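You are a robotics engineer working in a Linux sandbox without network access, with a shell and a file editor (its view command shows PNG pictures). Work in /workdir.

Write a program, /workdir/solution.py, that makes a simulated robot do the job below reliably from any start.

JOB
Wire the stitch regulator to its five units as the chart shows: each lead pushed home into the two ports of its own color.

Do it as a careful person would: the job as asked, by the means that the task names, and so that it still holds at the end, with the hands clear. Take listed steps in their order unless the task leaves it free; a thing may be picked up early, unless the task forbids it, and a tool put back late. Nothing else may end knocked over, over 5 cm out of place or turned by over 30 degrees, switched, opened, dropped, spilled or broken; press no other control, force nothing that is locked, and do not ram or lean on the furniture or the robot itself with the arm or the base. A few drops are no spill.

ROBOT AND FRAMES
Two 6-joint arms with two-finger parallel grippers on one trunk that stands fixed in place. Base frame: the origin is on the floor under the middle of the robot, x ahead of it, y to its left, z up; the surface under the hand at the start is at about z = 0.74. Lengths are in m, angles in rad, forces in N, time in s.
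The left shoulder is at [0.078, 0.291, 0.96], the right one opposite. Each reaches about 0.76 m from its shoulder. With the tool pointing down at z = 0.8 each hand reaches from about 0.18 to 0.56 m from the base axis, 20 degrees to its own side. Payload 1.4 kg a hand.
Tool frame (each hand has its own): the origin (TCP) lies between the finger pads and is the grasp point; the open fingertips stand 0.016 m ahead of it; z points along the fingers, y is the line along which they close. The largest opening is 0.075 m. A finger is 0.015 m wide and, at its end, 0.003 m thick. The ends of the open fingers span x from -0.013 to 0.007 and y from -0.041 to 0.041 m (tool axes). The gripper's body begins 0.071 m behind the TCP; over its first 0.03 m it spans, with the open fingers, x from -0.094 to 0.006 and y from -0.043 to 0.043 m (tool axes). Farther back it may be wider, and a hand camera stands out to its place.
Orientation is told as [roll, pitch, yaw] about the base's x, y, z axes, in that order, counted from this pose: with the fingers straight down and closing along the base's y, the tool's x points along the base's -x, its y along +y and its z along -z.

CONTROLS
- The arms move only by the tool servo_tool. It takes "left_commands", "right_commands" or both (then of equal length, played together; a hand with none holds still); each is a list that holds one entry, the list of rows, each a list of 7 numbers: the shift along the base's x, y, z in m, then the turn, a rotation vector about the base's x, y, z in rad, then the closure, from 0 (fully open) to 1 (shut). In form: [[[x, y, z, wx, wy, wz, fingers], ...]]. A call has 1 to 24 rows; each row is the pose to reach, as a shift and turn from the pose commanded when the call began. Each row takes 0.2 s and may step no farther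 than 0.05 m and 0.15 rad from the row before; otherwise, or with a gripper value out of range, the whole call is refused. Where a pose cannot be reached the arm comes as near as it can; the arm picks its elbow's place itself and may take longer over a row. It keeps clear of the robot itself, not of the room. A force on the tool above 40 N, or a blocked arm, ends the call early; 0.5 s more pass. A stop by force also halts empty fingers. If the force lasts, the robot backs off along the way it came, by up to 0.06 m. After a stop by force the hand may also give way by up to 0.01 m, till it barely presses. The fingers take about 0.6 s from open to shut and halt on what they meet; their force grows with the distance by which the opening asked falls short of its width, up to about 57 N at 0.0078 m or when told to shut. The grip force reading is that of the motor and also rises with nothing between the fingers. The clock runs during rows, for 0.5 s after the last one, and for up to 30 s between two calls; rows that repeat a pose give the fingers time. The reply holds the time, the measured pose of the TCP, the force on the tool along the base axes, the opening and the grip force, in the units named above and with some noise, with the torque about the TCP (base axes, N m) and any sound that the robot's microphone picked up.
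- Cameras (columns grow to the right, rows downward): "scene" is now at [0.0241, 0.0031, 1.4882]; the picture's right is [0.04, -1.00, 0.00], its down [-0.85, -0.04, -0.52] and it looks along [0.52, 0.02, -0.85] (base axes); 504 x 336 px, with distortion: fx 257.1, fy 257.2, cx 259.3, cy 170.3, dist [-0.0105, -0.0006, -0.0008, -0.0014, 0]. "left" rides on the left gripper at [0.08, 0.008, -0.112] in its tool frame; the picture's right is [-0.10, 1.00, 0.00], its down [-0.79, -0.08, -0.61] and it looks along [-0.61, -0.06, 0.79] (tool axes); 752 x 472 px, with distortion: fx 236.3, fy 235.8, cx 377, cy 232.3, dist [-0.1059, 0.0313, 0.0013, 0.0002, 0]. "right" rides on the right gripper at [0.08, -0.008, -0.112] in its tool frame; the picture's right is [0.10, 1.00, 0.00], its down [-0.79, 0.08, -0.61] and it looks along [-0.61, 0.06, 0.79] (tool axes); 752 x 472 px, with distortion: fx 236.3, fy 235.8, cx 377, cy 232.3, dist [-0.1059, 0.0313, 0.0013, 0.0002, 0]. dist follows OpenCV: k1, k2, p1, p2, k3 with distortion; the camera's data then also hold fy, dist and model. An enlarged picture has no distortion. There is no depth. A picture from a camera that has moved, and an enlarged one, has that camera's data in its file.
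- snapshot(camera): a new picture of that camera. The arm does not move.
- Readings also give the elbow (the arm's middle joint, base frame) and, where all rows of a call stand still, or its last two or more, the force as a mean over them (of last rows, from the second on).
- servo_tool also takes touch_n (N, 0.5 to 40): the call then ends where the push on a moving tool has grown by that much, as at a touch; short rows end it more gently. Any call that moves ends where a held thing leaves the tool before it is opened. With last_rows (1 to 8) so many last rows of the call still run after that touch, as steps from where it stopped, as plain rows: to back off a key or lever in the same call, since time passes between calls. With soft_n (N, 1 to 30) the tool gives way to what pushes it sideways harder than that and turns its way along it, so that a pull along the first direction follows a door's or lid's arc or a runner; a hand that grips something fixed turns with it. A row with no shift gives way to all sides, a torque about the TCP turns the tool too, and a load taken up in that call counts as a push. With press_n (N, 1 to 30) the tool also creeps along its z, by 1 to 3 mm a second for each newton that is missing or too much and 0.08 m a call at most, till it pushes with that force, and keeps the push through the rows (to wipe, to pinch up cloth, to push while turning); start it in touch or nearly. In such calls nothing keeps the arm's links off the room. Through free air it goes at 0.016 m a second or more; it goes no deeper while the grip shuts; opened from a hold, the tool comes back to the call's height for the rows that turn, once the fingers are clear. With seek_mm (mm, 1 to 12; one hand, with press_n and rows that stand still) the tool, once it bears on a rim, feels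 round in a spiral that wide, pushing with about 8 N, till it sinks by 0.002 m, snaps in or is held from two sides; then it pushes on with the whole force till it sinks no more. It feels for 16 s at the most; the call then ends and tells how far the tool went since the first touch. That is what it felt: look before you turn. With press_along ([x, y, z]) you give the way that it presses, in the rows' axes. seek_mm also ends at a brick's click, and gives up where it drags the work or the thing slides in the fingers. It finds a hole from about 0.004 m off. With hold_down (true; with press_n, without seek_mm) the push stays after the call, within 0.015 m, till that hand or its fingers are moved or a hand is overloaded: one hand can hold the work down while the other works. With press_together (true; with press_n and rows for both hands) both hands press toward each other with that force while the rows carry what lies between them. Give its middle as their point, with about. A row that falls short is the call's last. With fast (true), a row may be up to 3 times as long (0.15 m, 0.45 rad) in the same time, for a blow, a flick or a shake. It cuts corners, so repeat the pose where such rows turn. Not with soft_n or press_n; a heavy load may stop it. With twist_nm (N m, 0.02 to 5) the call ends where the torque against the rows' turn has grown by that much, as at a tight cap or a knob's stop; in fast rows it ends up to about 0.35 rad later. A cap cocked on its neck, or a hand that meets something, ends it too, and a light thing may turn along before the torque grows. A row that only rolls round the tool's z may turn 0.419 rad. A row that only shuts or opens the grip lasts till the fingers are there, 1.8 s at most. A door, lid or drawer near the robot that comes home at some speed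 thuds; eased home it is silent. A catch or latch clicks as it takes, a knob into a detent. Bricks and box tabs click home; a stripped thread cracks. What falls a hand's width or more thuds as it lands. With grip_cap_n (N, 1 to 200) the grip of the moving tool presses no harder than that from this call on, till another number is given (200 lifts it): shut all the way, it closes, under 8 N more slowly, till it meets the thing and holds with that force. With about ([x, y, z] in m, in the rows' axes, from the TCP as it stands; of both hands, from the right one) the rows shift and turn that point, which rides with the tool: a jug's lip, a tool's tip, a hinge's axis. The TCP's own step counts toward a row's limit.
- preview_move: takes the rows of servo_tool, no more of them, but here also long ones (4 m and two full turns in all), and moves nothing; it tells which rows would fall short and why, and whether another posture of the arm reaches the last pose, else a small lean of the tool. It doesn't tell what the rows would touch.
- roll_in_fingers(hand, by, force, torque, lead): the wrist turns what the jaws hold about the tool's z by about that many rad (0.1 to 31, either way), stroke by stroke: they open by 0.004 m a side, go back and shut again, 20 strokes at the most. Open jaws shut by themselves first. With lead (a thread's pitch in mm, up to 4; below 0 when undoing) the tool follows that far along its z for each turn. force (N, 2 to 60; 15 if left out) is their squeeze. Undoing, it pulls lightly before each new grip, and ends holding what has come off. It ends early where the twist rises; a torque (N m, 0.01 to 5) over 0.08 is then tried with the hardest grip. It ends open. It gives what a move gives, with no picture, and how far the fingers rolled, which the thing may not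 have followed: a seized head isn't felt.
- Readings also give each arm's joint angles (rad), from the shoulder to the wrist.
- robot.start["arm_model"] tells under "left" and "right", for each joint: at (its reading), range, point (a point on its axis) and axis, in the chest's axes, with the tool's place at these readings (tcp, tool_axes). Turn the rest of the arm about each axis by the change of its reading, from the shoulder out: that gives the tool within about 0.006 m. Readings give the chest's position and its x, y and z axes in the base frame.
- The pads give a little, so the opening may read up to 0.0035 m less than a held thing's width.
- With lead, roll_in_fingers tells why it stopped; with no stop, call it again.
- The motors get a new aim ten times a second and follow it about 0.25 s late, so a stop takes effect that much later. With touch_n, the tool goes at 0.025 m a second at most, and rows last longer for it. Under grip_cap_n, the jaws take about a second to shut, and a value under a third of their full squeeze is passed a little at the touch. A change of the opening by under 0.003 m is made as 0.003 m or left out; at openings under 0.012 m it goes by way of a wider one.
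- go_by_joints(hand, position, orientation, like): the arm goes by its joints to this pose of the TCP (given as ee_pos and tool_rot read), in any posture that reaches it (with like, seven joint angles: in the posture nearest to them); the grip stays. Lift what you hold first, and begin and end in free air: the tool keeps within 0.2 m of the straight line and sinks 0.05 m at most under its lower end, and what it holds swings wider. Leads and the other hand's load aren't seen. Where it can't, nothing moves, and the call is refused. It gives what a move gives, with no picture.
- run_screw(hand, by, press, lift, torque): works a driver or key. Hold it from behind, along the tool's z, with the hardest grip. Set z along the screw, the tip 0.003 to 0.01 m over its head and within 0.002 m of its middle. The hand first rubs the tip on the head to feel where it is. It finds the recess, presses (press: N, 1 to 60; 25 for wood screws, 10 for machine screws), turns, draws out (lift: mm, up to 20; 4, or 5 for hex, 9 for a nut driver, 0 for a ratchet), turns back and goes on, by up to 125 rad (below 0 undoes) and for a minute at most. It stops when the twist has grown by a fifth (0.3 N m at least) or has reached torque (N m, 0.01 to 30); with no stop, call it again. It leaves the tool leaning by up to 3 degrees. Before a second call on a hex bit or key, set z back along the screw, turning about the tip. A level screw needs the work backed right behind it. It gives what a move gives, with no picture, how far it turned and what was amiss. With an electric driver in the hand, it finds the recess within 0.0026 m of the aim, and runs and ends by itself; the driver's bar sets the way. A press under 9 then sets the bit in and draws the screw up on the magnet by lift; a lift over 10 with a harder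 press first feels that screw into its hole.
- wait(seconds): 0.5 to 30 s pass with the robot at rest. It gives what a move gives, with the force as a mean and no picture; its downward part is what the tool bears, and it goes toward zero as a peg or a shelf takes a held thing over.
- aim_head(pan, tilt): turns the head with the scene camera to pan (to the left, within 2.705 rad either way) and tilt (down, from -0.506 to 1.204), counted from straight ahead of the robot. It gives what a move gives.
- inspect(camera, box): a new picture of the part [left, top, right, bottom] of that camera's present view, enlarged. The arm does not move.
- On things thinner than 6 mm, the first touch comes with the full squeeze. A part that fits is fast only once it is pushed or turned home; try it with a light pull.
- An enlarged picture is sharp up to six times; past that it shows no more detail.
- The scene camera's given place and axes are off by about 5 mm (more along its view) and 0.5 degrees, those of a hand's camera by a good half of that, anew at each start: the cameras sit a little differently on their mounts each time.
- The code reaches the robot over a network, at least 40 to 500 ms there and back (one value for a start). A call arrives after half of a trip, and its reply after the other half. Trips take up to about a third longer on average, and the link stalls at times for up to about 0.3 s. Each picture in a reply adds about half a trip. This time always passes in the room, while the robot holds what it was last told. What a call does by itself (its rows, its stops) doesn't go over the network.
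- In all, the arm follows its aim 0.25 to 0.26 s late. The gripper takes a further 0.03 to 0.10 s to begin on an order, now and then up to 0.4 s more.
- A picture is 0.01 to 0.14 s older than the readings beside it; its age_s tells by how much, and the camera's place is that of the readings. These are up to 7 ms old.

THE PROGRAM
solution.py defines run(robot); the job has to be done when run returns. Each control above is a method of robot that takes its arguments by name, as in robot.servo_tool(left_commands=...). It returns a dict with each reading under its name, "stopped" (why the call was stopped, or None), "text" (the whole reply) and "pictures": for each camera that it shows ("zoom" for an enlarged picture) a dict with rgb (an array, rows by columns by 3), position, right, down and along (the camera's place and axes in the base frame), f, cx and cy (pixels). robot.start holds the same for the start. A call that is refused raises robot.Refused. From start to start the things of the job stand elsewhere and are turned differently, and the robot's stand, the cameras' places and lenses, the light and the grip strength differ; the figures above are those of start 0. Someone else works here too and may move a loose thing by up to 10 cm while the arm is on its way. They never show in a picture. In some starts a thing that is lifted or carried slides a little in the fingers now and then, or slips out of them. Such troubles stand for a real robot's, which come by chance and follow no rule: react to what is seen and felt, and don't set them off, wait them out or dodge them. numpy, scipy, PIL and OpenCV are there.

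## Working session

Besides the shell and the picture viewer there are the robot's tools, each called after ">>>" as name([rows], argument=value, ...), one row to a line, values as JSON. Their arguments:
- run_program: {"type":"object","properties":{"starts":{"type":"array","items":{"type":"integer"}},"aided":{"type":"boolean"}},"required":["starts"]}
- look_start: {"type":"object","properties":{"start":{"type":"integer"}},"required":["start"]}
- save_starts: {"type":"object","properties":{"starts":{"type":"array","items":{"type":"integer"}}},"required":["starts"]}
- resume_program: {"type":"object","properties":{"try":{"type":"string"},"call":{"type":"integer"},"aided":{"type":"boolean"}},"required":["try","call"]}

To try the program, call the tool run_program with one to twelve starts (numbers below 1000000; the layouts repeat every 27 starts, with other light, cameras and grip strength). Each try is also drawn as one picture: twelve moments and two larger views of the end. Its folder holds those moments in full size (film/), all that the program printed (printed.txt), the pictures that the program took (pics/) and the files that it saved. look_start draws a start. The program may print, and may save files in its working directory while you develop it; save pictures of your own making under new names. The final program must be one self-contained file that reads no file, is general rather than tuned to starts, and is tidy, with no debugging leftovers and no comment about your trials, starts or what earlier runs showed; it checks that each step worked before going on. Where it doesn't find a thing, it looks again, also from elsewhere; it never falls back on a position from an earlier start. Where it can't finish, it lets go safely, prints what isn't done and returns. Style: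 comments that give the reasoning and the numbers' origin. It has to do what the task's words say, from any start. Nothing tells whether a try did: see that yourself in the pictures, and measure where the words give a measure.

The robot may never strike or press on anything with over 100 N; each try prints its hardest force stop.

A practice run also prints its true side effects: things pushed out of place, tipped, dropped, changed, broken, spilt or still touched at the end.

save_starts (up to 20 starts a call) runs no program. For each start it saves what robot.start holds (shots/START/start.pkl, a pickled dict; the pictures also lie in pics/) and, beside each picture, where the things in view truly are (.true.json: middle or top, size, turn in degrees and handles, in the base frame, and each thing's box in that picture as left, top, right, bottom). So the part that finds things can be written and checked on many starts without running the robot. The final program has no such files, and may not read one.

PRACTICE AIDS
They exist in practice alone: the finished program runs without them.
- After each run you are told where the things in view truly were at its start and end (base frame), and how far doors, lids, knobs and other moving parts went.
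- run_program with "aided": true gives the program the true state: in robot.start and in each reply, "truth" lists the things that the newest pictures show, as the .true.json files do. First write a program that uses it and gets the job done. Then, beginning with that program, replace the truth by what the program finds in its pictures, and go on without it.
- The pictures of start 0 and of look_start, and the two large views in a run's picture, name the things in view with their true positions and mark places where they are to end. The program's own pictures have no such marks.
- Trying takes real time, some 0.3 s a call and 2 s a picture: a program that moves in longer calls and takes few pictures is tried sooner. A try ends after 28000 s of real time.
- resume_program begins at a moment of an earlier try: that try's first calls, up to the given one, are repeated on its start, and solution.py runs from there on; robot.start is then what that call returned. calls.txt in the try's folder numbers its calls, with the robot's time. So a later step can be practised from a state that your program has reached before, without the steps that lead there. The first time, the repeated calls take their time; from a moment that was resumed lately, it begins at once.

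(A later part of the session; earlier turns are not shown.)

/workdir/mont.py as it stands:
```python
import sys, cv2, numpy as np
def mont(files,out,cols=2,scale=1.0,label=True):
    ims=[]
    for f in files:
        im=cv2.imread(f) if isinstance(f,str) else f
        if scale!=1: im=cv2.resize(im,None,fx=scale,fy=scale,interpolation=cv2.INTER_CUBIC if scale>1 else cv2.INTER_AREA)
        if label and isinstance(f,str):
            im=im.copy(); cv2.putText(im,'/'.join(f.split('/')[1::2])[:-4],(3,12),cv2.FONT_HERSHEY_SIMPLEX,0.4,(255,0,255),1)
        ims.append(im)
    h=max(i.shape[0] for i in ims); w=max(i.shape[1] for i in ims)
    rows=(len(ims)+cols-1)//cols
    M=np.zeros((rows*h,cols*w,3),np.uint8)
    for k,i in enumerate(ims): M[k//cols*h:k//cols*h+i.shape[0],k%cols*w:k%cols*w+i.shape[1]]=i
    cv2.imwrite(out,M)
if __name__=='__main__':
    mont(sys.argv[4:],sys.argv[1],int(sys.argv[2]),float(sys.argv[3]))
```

```bash
cd /workdir && cat src/j_skills.py; cat dev.py sub.py
```

```text
# ---------------------------------------------------------------------------
# What a hand does
# ---------------------------------------------------------------------------
STIFFNESS = np.array([80, 80, 80, 10, 10, 10.0])    # of the joints, N m per rad, from their give under known pushes


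class Worker:
    """Carries out steps with one hand."""

    def __init__(self, hand, space):
        self.hand, self.space, self.row = hand, space, space.row
        self.calibrated = False
        self.held = None                    # the pose of the plug in the tool's frame
        self.seen = None                    # the pose of the plug that was last seen from near
        self.colour = self.port = None      # of the plug in work
        self.tipping = 1                    # the way in which a plug is next tipped over

    def travel(self, goal, height=CARRY):
        path = self.space.route(self.hand, goal, height)
        if path is None:
            raise Setback("no free way")
        self.hand.follow(path)

    def calibrate(self):
        """The camera's seat on the hand from the fingers, then the arm's errors from views of the row."""
        hand = self.hand
        hand.opening = OPENING
        for x, y, yaw in ((-0.19, 0.2, 0), (-0.17, 0.12, -25), (-0.20, 0.28, 20)):
            self.travel(aim(self.row([x, y * hand.side, 0.09]), np.radians(yaw) * hand.side, 0))
            hand.look()
            view = hand.look(hand.tool.p, 3)
            tool, share = fit_fingers(view, hand.tool, hand.side)
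            note(hand.name, "fingers", d6(tool - hand.tool), round(share, 2))  #DBG
            if share > 0.6:
                hand.mount = tool.inv() @ view.pose
                break
        else:
            raise Setback("the fingers were not made out")
        sightings = 0
        for x, y, z, yaw, pitch in ((-0.12, 0.2, 0.06, 0, 25), (-0.07, 0.06, 0.045, -15, 30), (-0.08, 0.22, 0.045, 20, 15),
                                    (-0.09, 0.12, 0.05, 0, 35), (-0.10, 0.26, 0.05, -15, 30)):
            self.travel(aim(self.row([x, y * hand.side, z]), np.radians(yaw) * hand.side, np.radians(pitch)))
            sightings += self.sight()
            if sightings == 3:
                break
        if sightings < 2:
            raise Setback("the hand's camera did not find the ports")
        self.calibrated = True

    def sight(self):
        view = self.hand.look()
        before = view.pose  #DBG
        fits = self.hand.sight_row(view, self.row)
        if fits is None or not self.calibrated: note("  sight", fits, d6(view.pose - before))  #DBG
        return fits is not None

    # --- taking and laying ---
    def see(self, plug, search=False):
        """A new look at a plug on the table; with search, one that may lie 3 cm from where it is thought."""
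        view = self.hand.look(plug.p, 3 if search else 4)
        fit, share = refine_plug(view, self.colour, plug, search)
        note("  see", self.colour, fmt(self.row.inv() @ fit), round(share, 2), off_truth(fit, self.colour))  #DBG
        if share < 0.35:
            raise Setback("the plug is not where it was seen")
        self.seen = fit
        return fit

    def take(self, step):
        hand, plug = self.hand, step.plug

        def grasp():
            pose = grasp_pose(level(plug.p, plug.heading()), step.backward, step.pitch)
            if abs(wrap(plug.heading() - step.plug.heading())) > 0.6 or not self.space.allows(hand, pose, 0):
                raise Setback("the plug lies otherwise than planned")
            return pose

        hand.opening = GRASP_OPENING
        self.travel(grasp().shifted(Z * 0.04), CARRY + 0.04)
        plug = self.see(plug, search=True)
        for attempt in range(4):
            if attempt % 2 == 0:
                hand.move(grasp().shifted(Z * 0.016), step=0.015)
                plug = self.see(plug)
            hand.move(grasp(), step=0.008, touching=True)
            plug = self.see(plug)
            miss = turn(-Z * plug.heading()) @ (hand.tool.p - grasp().p)
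            note("  grasp miss", (miss * 1e3).round(1), hand.force)  #DBG
            if (np.abs(miss + Z * 0.0005) < ([0.005, 0.005, 0.0035] if step.port is None else [0.0035, 0.005, 0.0025])).all():
                break
        else:
            raise Setback("the fingers did not get round the plug")
        self.close_on(plug, step.backward)

    def close_on(self, plug, backward):
        """The pads centre and square the plug; its place along them and its pitch stay as seen. The opening
        reads 1 mm less than the width of what is held."""
        hand = self.hand
        seen = hand.tool.inv() @ plug
        along, across = unit(seen.R[:, 0] * [1, 0, 1]), -Y if backward else Y
        why = hand.grip(0)
        self.held = Pose(seen.p * [1, 0, 1], np.c_[along, across, np.cross(along, across)])
        note("  width", hand.width, "held", fmt(self.held), "seen", fmt(seen))  #DBG
        if not why and abs(hand.width + 0.001 - 2 * BODY[2]) < 0.0012:
            self.tip_over()
            raise Setback("the plug lay on its side")
        if why or abs(hand.width + 0.001 - 2 * BODY[1]) > 0.0018:
            self.held = None
            raise Setback(why or "the fingers do not hold the plug alone")

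    def tip_over(self):
        """A plug on its narrow side falls flat once it is rolled by more than 37 degrees."""
        hand, plug = self.hand, self.hand.tool @ self.held
        self.tipping *= -1
        for height, sense in itertools.product((0.010, 0.017, 0.025), (self.tipping, -self.tipping)):
            goal = plug.shifted(Z * height) @ Pose(np.zeros(3), turn(X * sense * np.radians(55))) @ self.held.inv()
            path = self.space.allows(hand, goal, 0.3) and hand.path(hand.tool.shifted(Z * height), goal, step=0.015)
            if path:
                note("  tipping", height, sense)  #DBG
                hand.follow(path)
                self.let_go(Z * 0.02 - goal.R[:, 2] * 0.035)
                return

    def lay(self, spot):
        """The last stretch goes the way that the plug points, which draws the cable straight behind it."""
        goal = spot.shifted(Z * (min(self.seen.p[2] - spot.p[2], 0.002) - 0.001)) @ self.held.inv()
        before = goal.shifted(0.012 * Z - 0.025 * spot.R[:, 0])
        self.travel(before if self.space.allows(self.hand, before, 0.3) else goal.shifted(0.012 * Z))
        self.hand.move(goal, step=0.01, touching=True)
        self.let_go(Z * 0.05)

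    def let_go(self, away):
        hand = self.hand
        hand.opening, hand.pull = GRASP_OPENING, np.zeros(6)
        hand.send([hand.q] * 3)
        self.held = None
        hand.move(hand.tool.shifted(away), step=0.02)

    # --- plugging in ---
    def fit_held(self, doubts, front=True, guess=level([0, 0, 0], 0), view=None):
        """The held plug's pose in the tool's frame as the camera sees it, and the share of its outline that fits."""
        hand = self.hand
        view = view or hand.look(hand.tool(self.held.p), 5)

        def hidden(points, places):
            x, y, _ = hand.tool.inv()(places).T         # the pads sink in and hide a little of the sides
            return (np.abs(y) > BODY[1] - 0.0018) & (x < FINGERTIP[0] + 0.001) | (not front) & (points[:, 0] > 0)

        fit, share = fit_plug(view, hand.tool @ self.held @ guess, self.colour, doubts, hidden=hidden)
        return hand.tool.inv() @ fit, share

    def measure_hold(self):
        """Over the table, where its outline is plain: how the plug sits, as it may have slid or tipped."""
        view = self.hand.look(self.hand.tool(self.held.p), 5)
        held, share = self.fit_held([0.002, 0.001, 0.002, 0.01, 0.035, 0.005], view=view)
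        if share < 0.75:
            guesses = [Pose([x, 0, z], turn(Y * pitch)) for x, z, pitch in
                       ((0, 0, 0), (0, -0.005, 0), (0, 0.005, 0), (0.008, 0, 0), (0, -0.002, 0.25), (0, 0.002, -0.25))]
            held, share = max([(held, share + 0.1)] + [
                self.fit_held([0.006, 0.001, 0.004, 0.01, 0.2, 0.005], guess=guess, view=view)
                for guess in guesses], key=lambda item: item[1])
        note("  hold", d6(self.held.inv() @ held - level([0, 0, 0], 0)), round(share, 2), self.hand.width)  #DBG
        if share > 0.4:
            self.held = held

    def has_slid(self):
        """Before the port, whose plate has the plug's own colour, only the plug's rear can be told."""
        held, share = self.fit_held([0.0002, 0.001, 0.003, 0.002, 0.002, 0.002], front=False)
        note("  slid?", d6(self.held.inv() @ held - level([0, 0, 0], 0)), round(share, 2), self.hand.width)  #DBG
        return np.linalg.norm(held.p - self.held.p) > 0.001 if share > 0.5 else self.colour != "black"

    def tip(self):
        """The pose of the held plug's tip in the tool's frame."""
        return self.held @ level([BODY[0] + TIPS[self.colour][0], 0, 0], 0)

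    def tool_at(self, depth, aside=(0, 0), pitch=0.0):
        """The tool's pose that has the held plug's tip at this depth in the port."""
        return self.port @ Pose([depth, *aside], turn(Y * pitch)) @ self.tip().inv()

    def tip_place(self):
        return (self.port.inv() @ self.hand.tool @ self.tip()).p

    def press(self, depth, loads):
        """Rows that lean on the plug with these forces (N, along the port's axes). Each joint is sent beyond
        its place by just what gives that force at the tip, so the soft arm does not cock the plug."""
        hand, port = self.hand, self.port
        q = hand.joints_for(self.tool_at(depth), hand.q)
        J = hand.jacobian(q + hand.offsets(q), port([depth, 0, 0]) - hand.errors[10:])
        give = J[:3].T @ port.R / STIFFNESS[:, None]
        lead = hand.pull + 0.6 * FRICTION * np.tanh(np.linalg.solve(J, np.r_[port.R[:, 0], 0, 0, 0]) / 0.5)
        if hand.send([q + lead + give @ load for load in loads], fast=True):
            hand.reset_command()

    def enter(self):
        """From just before the port, brings the tip into its mouth, which takes it from 2 mm off. The arm
        lands within a millimetre or so. A tip that meets the rim is drawn back and tried again, in the end
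        a little to each side. Returns whether it is in."""
        hand = self.hand
        hand.move(self.tool_at(-0.013), step=0.008)
        self.sight()
        note_tip("at 13", self)  #DBG
        for aside in 0.0018 * np.array([(0, 0), (0, 0), (0, 0.5), (0, -1), (1, 0.5), (-1, 0.5)]):
            hand.move(self.tool_at(-0.004, aside), step=0.005)
            note_tip("at 4", self)  #DBG
            hand.move(self.tool_at(0.003, aside), step=0.002, touching=True)
            note_tip("in", self)  #DBG
            way = aside - self.tip_place()[1:]
            way *= 2 / max(np.linalg.norm(way), 0.001)
            self.press(0.001, [[force, *(way * part)] for force, part in
                               ((1.5, 0.5), (2.5, 1), (2.5, 1), (4, 1), (7, 0.5), (10, 0), (10, 0), (6, 0), (3, 0))])
            self.sight()
            note_tip("feel 0", self)  #DBG
            place = self.tip_place()
            # On the rim the depth is seen as up to 2 mm.
            if place[0] > (0.0024 if np.linalg.norm(place[1:]) < 0.001 else 0.0036):
                return True
            hand.move(self.tool_at(-0.011), step=0.007)
        return False

    def push_home(self):
        """A plug goes in against up to 24 N, and not at all while it is cocked by 2 degrees: so it is set
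        straight before each push. Over 20 N the command lies so far ahead that a push of more than
        0.6 s would count as a blocked arm. Returns whether the plug snapped in."""
        hand, length = self.hand, TIPS[self.colour][0]
        for force, pitch in ((19, 0), (24, 0), (24, 0), (27, 0), (27, -1), (27, 1), (27, 0)):
            depth = min(self.tip_place()[0], length)
            crooked = (self.tool_at(depth, pitch=np.radians(pitch)) - hand.tool)[3:]
            if np.linalg.norm(crooked) > np.radians(0.7):
                hand.move(self.tool_at(depth, pitch=np.radians(pitch)), step=0.002, touching=True)
                note_tip("straight", self)  #DBG
            self.press(min(depth + 0.004, length), [[f, 0, 0] for f in (5, 10, 15, 18, force, force, 18, force, force, 18, 12, 7, 3)])
            if "snap" in hand.heard or "click" in hand.heard:
                note_tip(f"push {force}", self)  #DBG
                return True
            self.sight()
            note_tip(f"push {force}", self)  #DBG
        return False

    def release(self, number):
        hand = self.hand
        self.space.filled.add(number)
        hand.send([hand.q + 0.3 * hand.lag, hand.q])
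        self.let_go(Z * 0.045 - self.port.R[:, 0] * 0.015)
        note("  released", tip_truth(self.colour, self.port))  #DBG

    def plug_in(self, number):
        hand = self.hand
        lifted = hand.tool.shifted(Z * 0.035)
        for attempt in range(3):
            if attempt:
                hand.move(self.tool_at(-0.028, (0, 0.004)), step=0.01)
                self.travel(lifted)
            else:
                hand.move(lifted, step=0.015)
            self.measure_hold()
            home = hand.joints_for(self.tool_at(TIPS[self.colour][0]))
            if hand.room(home) < 0.03 or self.space.clearance(hand, home) < -0.002:
                raise Setback("the plug sits badly in the fingers")
            self.travel(self.tool_at(-0.028, (0, 0.008)))
            self.sight()
            if (attempt == 2 or not self.has_slid()) and self.enter():
                break
        else:
            raise Setback("the tip did not find the port")
        if self.push_home():
            self.space.snapped.add(number)
        self.release(number)

    def push_again(self, number, plug):
        """For a plug that stands in its port but is not home. The port tells where it is."""
        hand, goal = self.hand, grasp_pose(plug, False, PLUGGING_PITCH)
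        hand.opening = GRASP_OPENING
        self.travel(goal.shifted(Z * 0.045 - self.port.R[:, 0] * 0.015), CARRY + 0.04)
        for height in (0.02, 0.007, 0):
            self.sight()
            hand.move(goal.shifted(Z * height), step=0.01)
        self.close_on(plug, False)
        if self.push_home():
            self.space.snapped.add(number)
        self.release(number)

    def do(self, step):
        self.colour, self.seen = step.colour, None
        self.port = None if step.port is None else self.space.port(step.port)
        if not self.calibrated:
            self.calibrate()
        if step.port in self.space.filled:
            self.push_again(step.port, step.plug)
            return
        self.take(step)
        if step.port is None:
            self.lay(step.spot)
        else:
            self.plug_in(step.port)

    def put_down(self):
        """Sets what is held onto the table, clear of the ports."""
        hand = self.hand
        plug = hand.tool @ self.held
        place = self.row.inv()(plug.p)
        if place[0] > -0.11 and abs(wrap(plug.heading() - self.row.heading())) < 0.5:
            hand.move(hand.tool.shifted(self.row.R[:, 0] * (-0.11 - place[0])), step=0.015, touching=True)
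        for short in (0, 0.005, 0.01, 0.02):
            goal = hand.tool.shifted(Z * (TABLE + BODY[2] + short - plug.p[2]))
            if self.space.allows(hand, goal, -0.5):
                hand.move(goal, step=0.015, touching=True)
                return

    def withdraw(self):
        """From wherever a step ended: lays down what is held, lets go and parks. A stop on the way is
        no reason to stay."""
        hand = self.hand
        with suppress(Setback):
            if self.held and hand.width > 0.008:
                self.put_down()
        with suppress(Setback):
            if hand.opening < GRASP_OPENING:
                self.let_go(Z * 0.05)
        for _ in range(3):
            with suppress(Setback):
                hand.follow(self.space.way_out(hand))
                break
        if not hand.command_known:
            hand.reset_command()
import glob, json, pickle, os
for _f in sorted(glob.glob('/workdir/src/[a-y]_*.py')): exec(compile(open(_f).read(),_f,'exec'))
np.set_printoptions(precision=4,suppress=True,linewidth=200)
def loadpic(f):
    d=json.load(open(f[:-4]+'.json')); d['rgb']=cv2.imread(f)[:,:,::-1].copy(); return d
def load(f,bal=None): return View(loadpic(f),bal)
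def piclog(run):
    L=pickle.load(open(f'runs/{run}/log.pkl','rb')); fs=[f for f in sorted(glob.glob(f'runs/{run}/pics/*.png'),key=lambda f:int(os.path.basename(f).split('_')[0])) if not os.path.basename(f).startswith('000')]
    return list(zip(fs,[l for l in L if l[1] in ('snapshot','inspect')]))
def draw_plug(v,plug,colour,im=None,k=1):
    im=bgr(v) if im is None else im
    pts=body_outline(plug.inv()(v.pose.p))[0]
    for u in v.project(plug(pts)): cv2.circle(im,tuple(int(round(a)) for a in u),0,(255,0,255),-1)
    for C in (tip_corners(colour),boot_corners()):
        cv2.polylines(im,[np.int32(cv2.convexHull(np.float32(v.project(plug(C))))*16)],True,(255,255,0),1,cv2.LINE_AA,4)
    return im
def crop(im,c,w,h=None,k=1):
    h=h or w; return cv2.resize(cv2.getRectSubPix(im,(w,h),(float(int(c[0]))+0.5,float(int(c[1]))+0.5)),None,fx=k,fy=k,interpolation=cv2.INTER_CUBIC)
from mont import mont
def bgr(v): return np.ascontiguousarray(np.clip(v.rgb[:,:,::-1],0,255).astype('u1'))
def fmt(P): return f"{(P.p*1e3).round(1)} {np.degrees(Rotation.from_matrix(P.R).as_euler('xyz')).round(1)}"
def d6(d): return f"{(d[:3]*1e3).round(1)} {np.degrees(d[3:]).round(1)}"
class Run:
    def __init__(s,name):
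        s.dir='/workdir/runs/'+name; s.log,P,s.moves=pickle.load(open(s.dir+'/log.pkl','rb'))
        fs=[f for f in sorted(glob.glob(s.dir+'/pics/*.png'),key=lambda f:int(os.path.basename(f).split('_')[0])) if not os.path.basename(f).startswith('000_')]
        fs=fs[len(fs)-len(P):] if len(fs)>len(P) else fs
        s.P={p[0]:(f,)+p[1:] for p,f in zip(P,fs)}; s.notes=open(s.dir+'/notes.txt').read().split('\n')
        w=[l for l in s.notes if ' row [' in l]
        if w:
            a=np.array(w[0].split('row')[1].replace('[',' ').replace(']',' ').split(),float); s.row=level(a[:3]/1e3,np.radians(a[5]))
    def view(s,n):
        f,name,p,R,tp,tR,bal=s.P[n]; v=load(f,bal); v.pose=Pose(p,R); v.tool=tp is not None and Pose(tp,tR); v.file=f; return v
    def truth(s,n):
        for l in s.log[:n][::-1]:
            if l[3].get('truth'): return l[3]['truth']
    def top(s,n,step=0.001,z=0.745):
        xs=s.row.p[0]+np.arange(0.06,-0.32,-step); ys=s.row.p[1]+np.arange(0.52,-0.52,-step)
        G=np.stack([*np.meshgrid(xs,ys,indexing='ij'),np.full((len(xs),len(ys)),z)],-1); out=np.zeros(G.shape,'u1')
        for k in (n-2,n,n-1):
            v=s.view(k); im,seen=v.warp(bgr(v),G); out[seen]=im[seen]
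        cv2.putText(out,f'{os.path.basename(s.dir)} {n}',(3,14),cv2.FONT_HERSHEY_SIMPLEX,0.5,(255,0,255),1); return out
    def layouts(s): return [int(l.split()[0]) for l in s.notes if ' LAYOUT' in l]
def sub(p,*pairs):
    s=open(p).read()
    for a,b in pairs:
        assert s.count(a)>=1,(p,a[:70]); s=s.replace(a,b)
    open(p,'w').write(s)
def between(p,a,b,new):
    s=open(p).read(); i=s.index(a); k=s.index(b,i) if b else len(s); open(p,'w').write(s[:i]+new+s[k:])
```

>>> run_program(starts=[1,2,5,0], aided=true)

```text
start 1: the program ran to its end; ended at 1322 s after 918 calls; force stops 0; side effects: none; picture: runs/029_start1/film.png
truly, at the start (base frame, m): black lead middle [0.478, 0.405, 0.743]; black plug middle [0.427, 0.458, 0.747], turned 79.0 degrees; black plug middle [0.411, 0.375, 0.747], turned 79.0 degrees; yellow lead middle [0.469, 0.252, 0.743]; yellow plug middle [0.383, 0.304, 0.747], turned 112.0 degrees; yellow plug middle [0.414, 0.226, 0.747], turned 112.0 degrees; green lead middle [0.386, 0.155, 0.743]; green plug middle [0.276, 0.133, 0.747], turned 127.0 degrees; green plug middle [0.326, 0.066, 0.747], turned 127.0 degrees; blue lead middle [0.479, -0.029, 0.743]; blue plug middle [0.407, 0.015, 0.747], turned 121.0 degrees; blue plug middle [0.451, -0.056, 0.747], turned 121.0 degrees; red lead middle [0.493, -0.217, 0.744]; red plug middle [0.439, -0.21, 0.747], turned 96.0 degrees; red plug middle [0.448, -0.294, 0.747], turned 96.0 degrees
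truly, at the end (base frame, m): black lead middle [0.427, 0.32, 0.773]; black plug middle [0.48, 0.435, 0.782], turned -90.0 degrees; black plug middle [0.48, 0.2, 0.782], turned -90.0 degrees; yellow lead middle [0.448, 0.272, 0.768]; yellow plug middle [0.481, 0.355, 0.782], turned -90.0 degrees; yellow plug middle [0.481, 0.15, 0.782], turned -90.0 degrees; green lead middle [0.436, 0.253, 0.743]; green plug middle [0.323, 0.332, 0.747], turned 70.0 degrees; green plug middle [0.382, 0.119, 0.747], turned 154.0 degrees; blue lead middle [0.444, -0.048, 0.766]; blue plug middle [0.479, 0.05, 0.782], turned -90.0 degrees; blue plug middle [0.479, -0.105, 0.782], turned -90.0 degrees; red lead middle [0.44, -0.104, 0.773]; red plug middle [0.49, 0.0, 0.782], turned -90.0 degrees; red plug middle [0.49, -0.215, 0.782], turned -90.0 degrees
326 SETBACK no free way
391 SETBACK the fingers did not get round the plug
450 SETBACK the fingers did not get round the plug
491 SETBACK the fingers did not get round the plug
509 SETBACK the fingers did not get round the plug
565 SETBACK the fingers did not get round the plug
606 SETBACK the fingers did not get round the plug
624 SETBACK the fingers did not get round the plug
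642 SETBACK the fingers did not get round the plug
724 SETBACK the fingers did not get round the plug
742 SETBACK the fingers did not get round the plug
832 SETBACK the fingers did not get round the plug
866 SETBACK the fingers did not get round the plug
899 SETBACK the fingers did not get round the plug
Not done: the green lead is not home in its unit; the green lead is not home in the regulator.
calls 918 clock 1319.6

start 2: the program ran to its end; ended at 1163 s after 729 calls; force stops 0; side effects: none; picture: runs/029_start2/film.png
truly, at the start (base frame, m): black lead middle [0.46, 0.373, 0.743]; black plug middle [0.387, 0.463, 0.747], turned 87.0 degrees; black plug middle [0.382, 0.379, 0.747], turned 87.0 degrees; yellow lead middle [0.468, 0.157, 0.743]; yellow plug middle [0.405, 0.132, 0.747], turned 101.0 degrees; yellow plug middle [0.42, 0.049, 0.747], turned 102.0 degrees; green lead middle [0.371, 0.07, 0.743]; green plug middle [0.273, 0.139, 0.747], turned 82.0 degrees; green plug middle [0.263, 0.056, 0.747], turned 83.0 degrees; blue lead middle [0.469, -0.086, 0.743]; blue plug middle [0.379, -0.055, 0.747], turned 125.0 degrees; blue plug middle [0.428, -0.124, 0.747], turned 125.0 degrees; red lead middle [0.444, -0.232, 0.743]; red plug middle [0.341, -0.178, 0.747], turned 89.0 degrees; red plug middle [0.339, -0.262, 0.747], turned 89.0 degrees
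truly, at the end (base frame, m): black lead middle [0.402, 0.277, 0.761]; black plug middle [0.479, 0.15, 0.783], turned -91.0 degrees; black plug middle [0.48, 0.385, 0.782], turned -90.0 degrees; yellow lead middle [0.441, 0.196, 0.765]; yellow plug middle [0.481, 0.305, 0.782], turned -90.0 degrees; yellow plug middle [0.481, 0.1, 0.782], turned -90.0 degrees; green lead middle [0.435, 0.151, 0.762]; green plug middle [0.481, 0.228, 0.782], turned -90.0 degrees; green plug middle [0.481, 0.05, 0.782], turned -90.0 degrees; blue lead middle [0.458, -0.103, 0.762]; blue plug middle [0.479, 0.0, 0.782], turned -90.0 degrees; blue plug middle [0.479, -0.155, 0.782], turned -90.0 degrees; red lead middle [0.43, -0.151, 0.76]; red plug middle [0.49, -0.265, 0.782], turned -90.0 degrees; red plug middle [0.49, -0.05, 0.782], turned -90.0 degrees
458 SETBACK no free way
All ten plugs are home.
calls 729 clock 1160.8

start 5: the program ran to its end; ended at 1373 s after 914 calls; force stops 0; side effects: none; picture: runs/029_start5/film.png
truly, at the start (base frame, m): black lead middle [0.452, 0.374, 0.745]; black plug middle [0.389, 0.471, 0.747], turned 75.0 degrees; black plug middle [0.367, 0.39, 0.747], turned 75.0 degrees; yellow lead middle [0.456, 0.236, 0.745]; yellow plug middle [0.402, 0.341, 0.747], turned 69.0 degrees; yellow plug middle [0.372, 0.263, 0.747], turned 69.0 degrees; green lead middle [0.411, 0.059, 0.743]; green plug middle [0.304, 0.089, 0.747], turned 97.0 degrees; green plug middle [0.314, 0.006, 0.747], turned 97.0 degrees; blue lead middle [0.466, -0.095, 0.743]; blue plug middle [0.383, -0.047, 0.747], turned 92.0 degrees; blue plug middle [0.386, -0.13, 0.747], turned 92.0 degrees; red lead middle [0.47, -0.257, 0.743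]; red plug middle [0.372, -0.252, 0.747], turned 118.0 degrees; red plug middle [0.411, -0.326, 0.747], turned 118.0 degrees
truly, at the end (base frame, m): black lead middle [0.443, 0.259, 0.768]; black plug middle [0.48, 0.15, 0.782], turned -90.0 degrees; black plug middle [0.479, 0.385, 0.782], turned 91.0 degrees; yellow lead middle [0.445, 0.217, 0.766]; yellow plug middle [0.481, 0.305, 0.782], turned -90.0 degrees; yellow plug middle [0.481, 0.1, 0.782], turned -90.0 degrees; green lead middle [0.409, 0.113, 0.765]; green plug middle [0.481, 0.05, 0.782], turned -90.0 degrees; green plug middle [0.481, 0.228, 0.782], turned -90.0 degrees; blue lead middle [0.46, -0.088, 0.76]; blue plug middle [0.479, 0.0, 0.782], turned -91.0 degrees; blue plug middle [0.479, -0.155, 0.782], turned -90.0 degrees; red lead middle [0.445, -0.164, 0.761]; red plug middle [0.49, -0.05, 0.782], turned -90.0 degrees; red plug middle [0.49, -0.265, 0.782], turned -90.0 degrees; quilting thread cone middle [0.425, 0.6, 0.79], turned -90.0 degrees
125 SETBACK the plug sits badly in the fingers
141 SETBACK the plug sits badly in the fingers
157 SETBACK the plug sits badly in the fingers
173 SETBACK the plug sits badly in the fingers
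189 SETBACK the plug sits badly in the fingers
206 SETBACK the fingers do not hold the plug alone
219 SETBACK the fingers do not hold the plug alone
232 SETBACK the fingers do not hold the plug alone
245 SETBACK the fingers do not hold the plug alone
275 SETBACK the plug sits badly in the fingers
291 SETBACK the plug sits badly in the fingers
305 SETBACK no free way
321 SETBACK the plug sits badly in the fingers
390 SETBACK no free way
543 SETBACK the fingers did not get round the plug
809 SETBACK the fingers did not get round the plug
All ten plugs are home.
calls 914 clock 1370.0

start 0: the program ran to its end; ended at 1582 s after 862 calls; force stops 0; side effects: none; picture: runs/029_start0/film.png
truly, at the start (base frame, m): black lead middle [0.439, 0.34, 0.743]; black plug middle [0.357, 0.412, 0.747], turned 72.0 degrees; black plug middle [0.33, 0.332, 0.747], turned 72.0 degrees; yellow lead middle [0.517, 0.195, 0.743]; yellow plug middle [0.426, 0.207, 0.747], turned 121.0 degrees; yellow plug middle [0.47, 0.135, 0.747], turned 121.0 degrees; green lead middle [0.534, 0.041, 0.754]; green plug middle [0.492, 0.065, 0.747], turned 84.0 degrees; green plug middle [0.484, -0.018, 0.747], turned 84.0 degrees; blue lead middle [0.423, -0.13, 0.743]; blue plug middle [0.334, -0.068, 0.747], turned 78.0 degrees; blue plug middle [0.316, -0.15, 0.747], turned 78.0 degrees; red lead middle [0.494, -0.267, 0.743]; red plug middle [0.389, -0.3, 0.747], turned 126.0 degrees; red plug middle [0.439, -0.368, 0.747], turned 126.0 degrees
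truly, at the end (base frame, m): black lead middle [0.439, 0.34, 0.743]; black plug middle [0.357, 0.412, 0.747], turned 72.0 degrees; black plug middle [0.33, 0.332, 0.747], turned 72.0 degrees; yellow lead middle [0.504, 0.198, 0.759]; yellow plug middle [0.532, 0.305, 0.782], turned -90.0 degrees; yellow plug middle [0.531, 0.1, 0.782], turned -90.0 degrees; green lead middle [0.469, 0.139, 0.766]; green plug middle [0.531, 0.228, 0.782], turned -89.0 degrees; green plug middle [0.376, 0.087, 0.747], turned 84.0 degrees; blue lead middle [0.507, -0.057, 0.762]; blue plug middle [0.529, 0.0, 0.782], turned -90.0 degrees; blue plug middle [0.529, -0.155, 0.782], turned -90.0 degrees; red lead middle [0.503, -0.157, 0.759]; red plug middle [0.54, -0.05, 0.782], turned -90.0 degrees; red plug middle [0.519, -0.265, 0.779], turned -91.0 degrees
134 SETBACK the fingers do not hold the plug alone
148 SETBACK the fingers do not hold the plug alone
162 SETBACK the fingers do not hold the plug alone
176 SETBACK the fingers do not hold the plug alone
514 SETBACK the fingers did not get round the plug
533 SETBACK the fingers did not get round the plug
641 SETBACK no free way
Not done: the black lead is not home in its unit; the black lead is not home in the regulator; the green lead is not home in the regulator; the red lead is not home in its unit.
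calls 862 clock 1578.9
```

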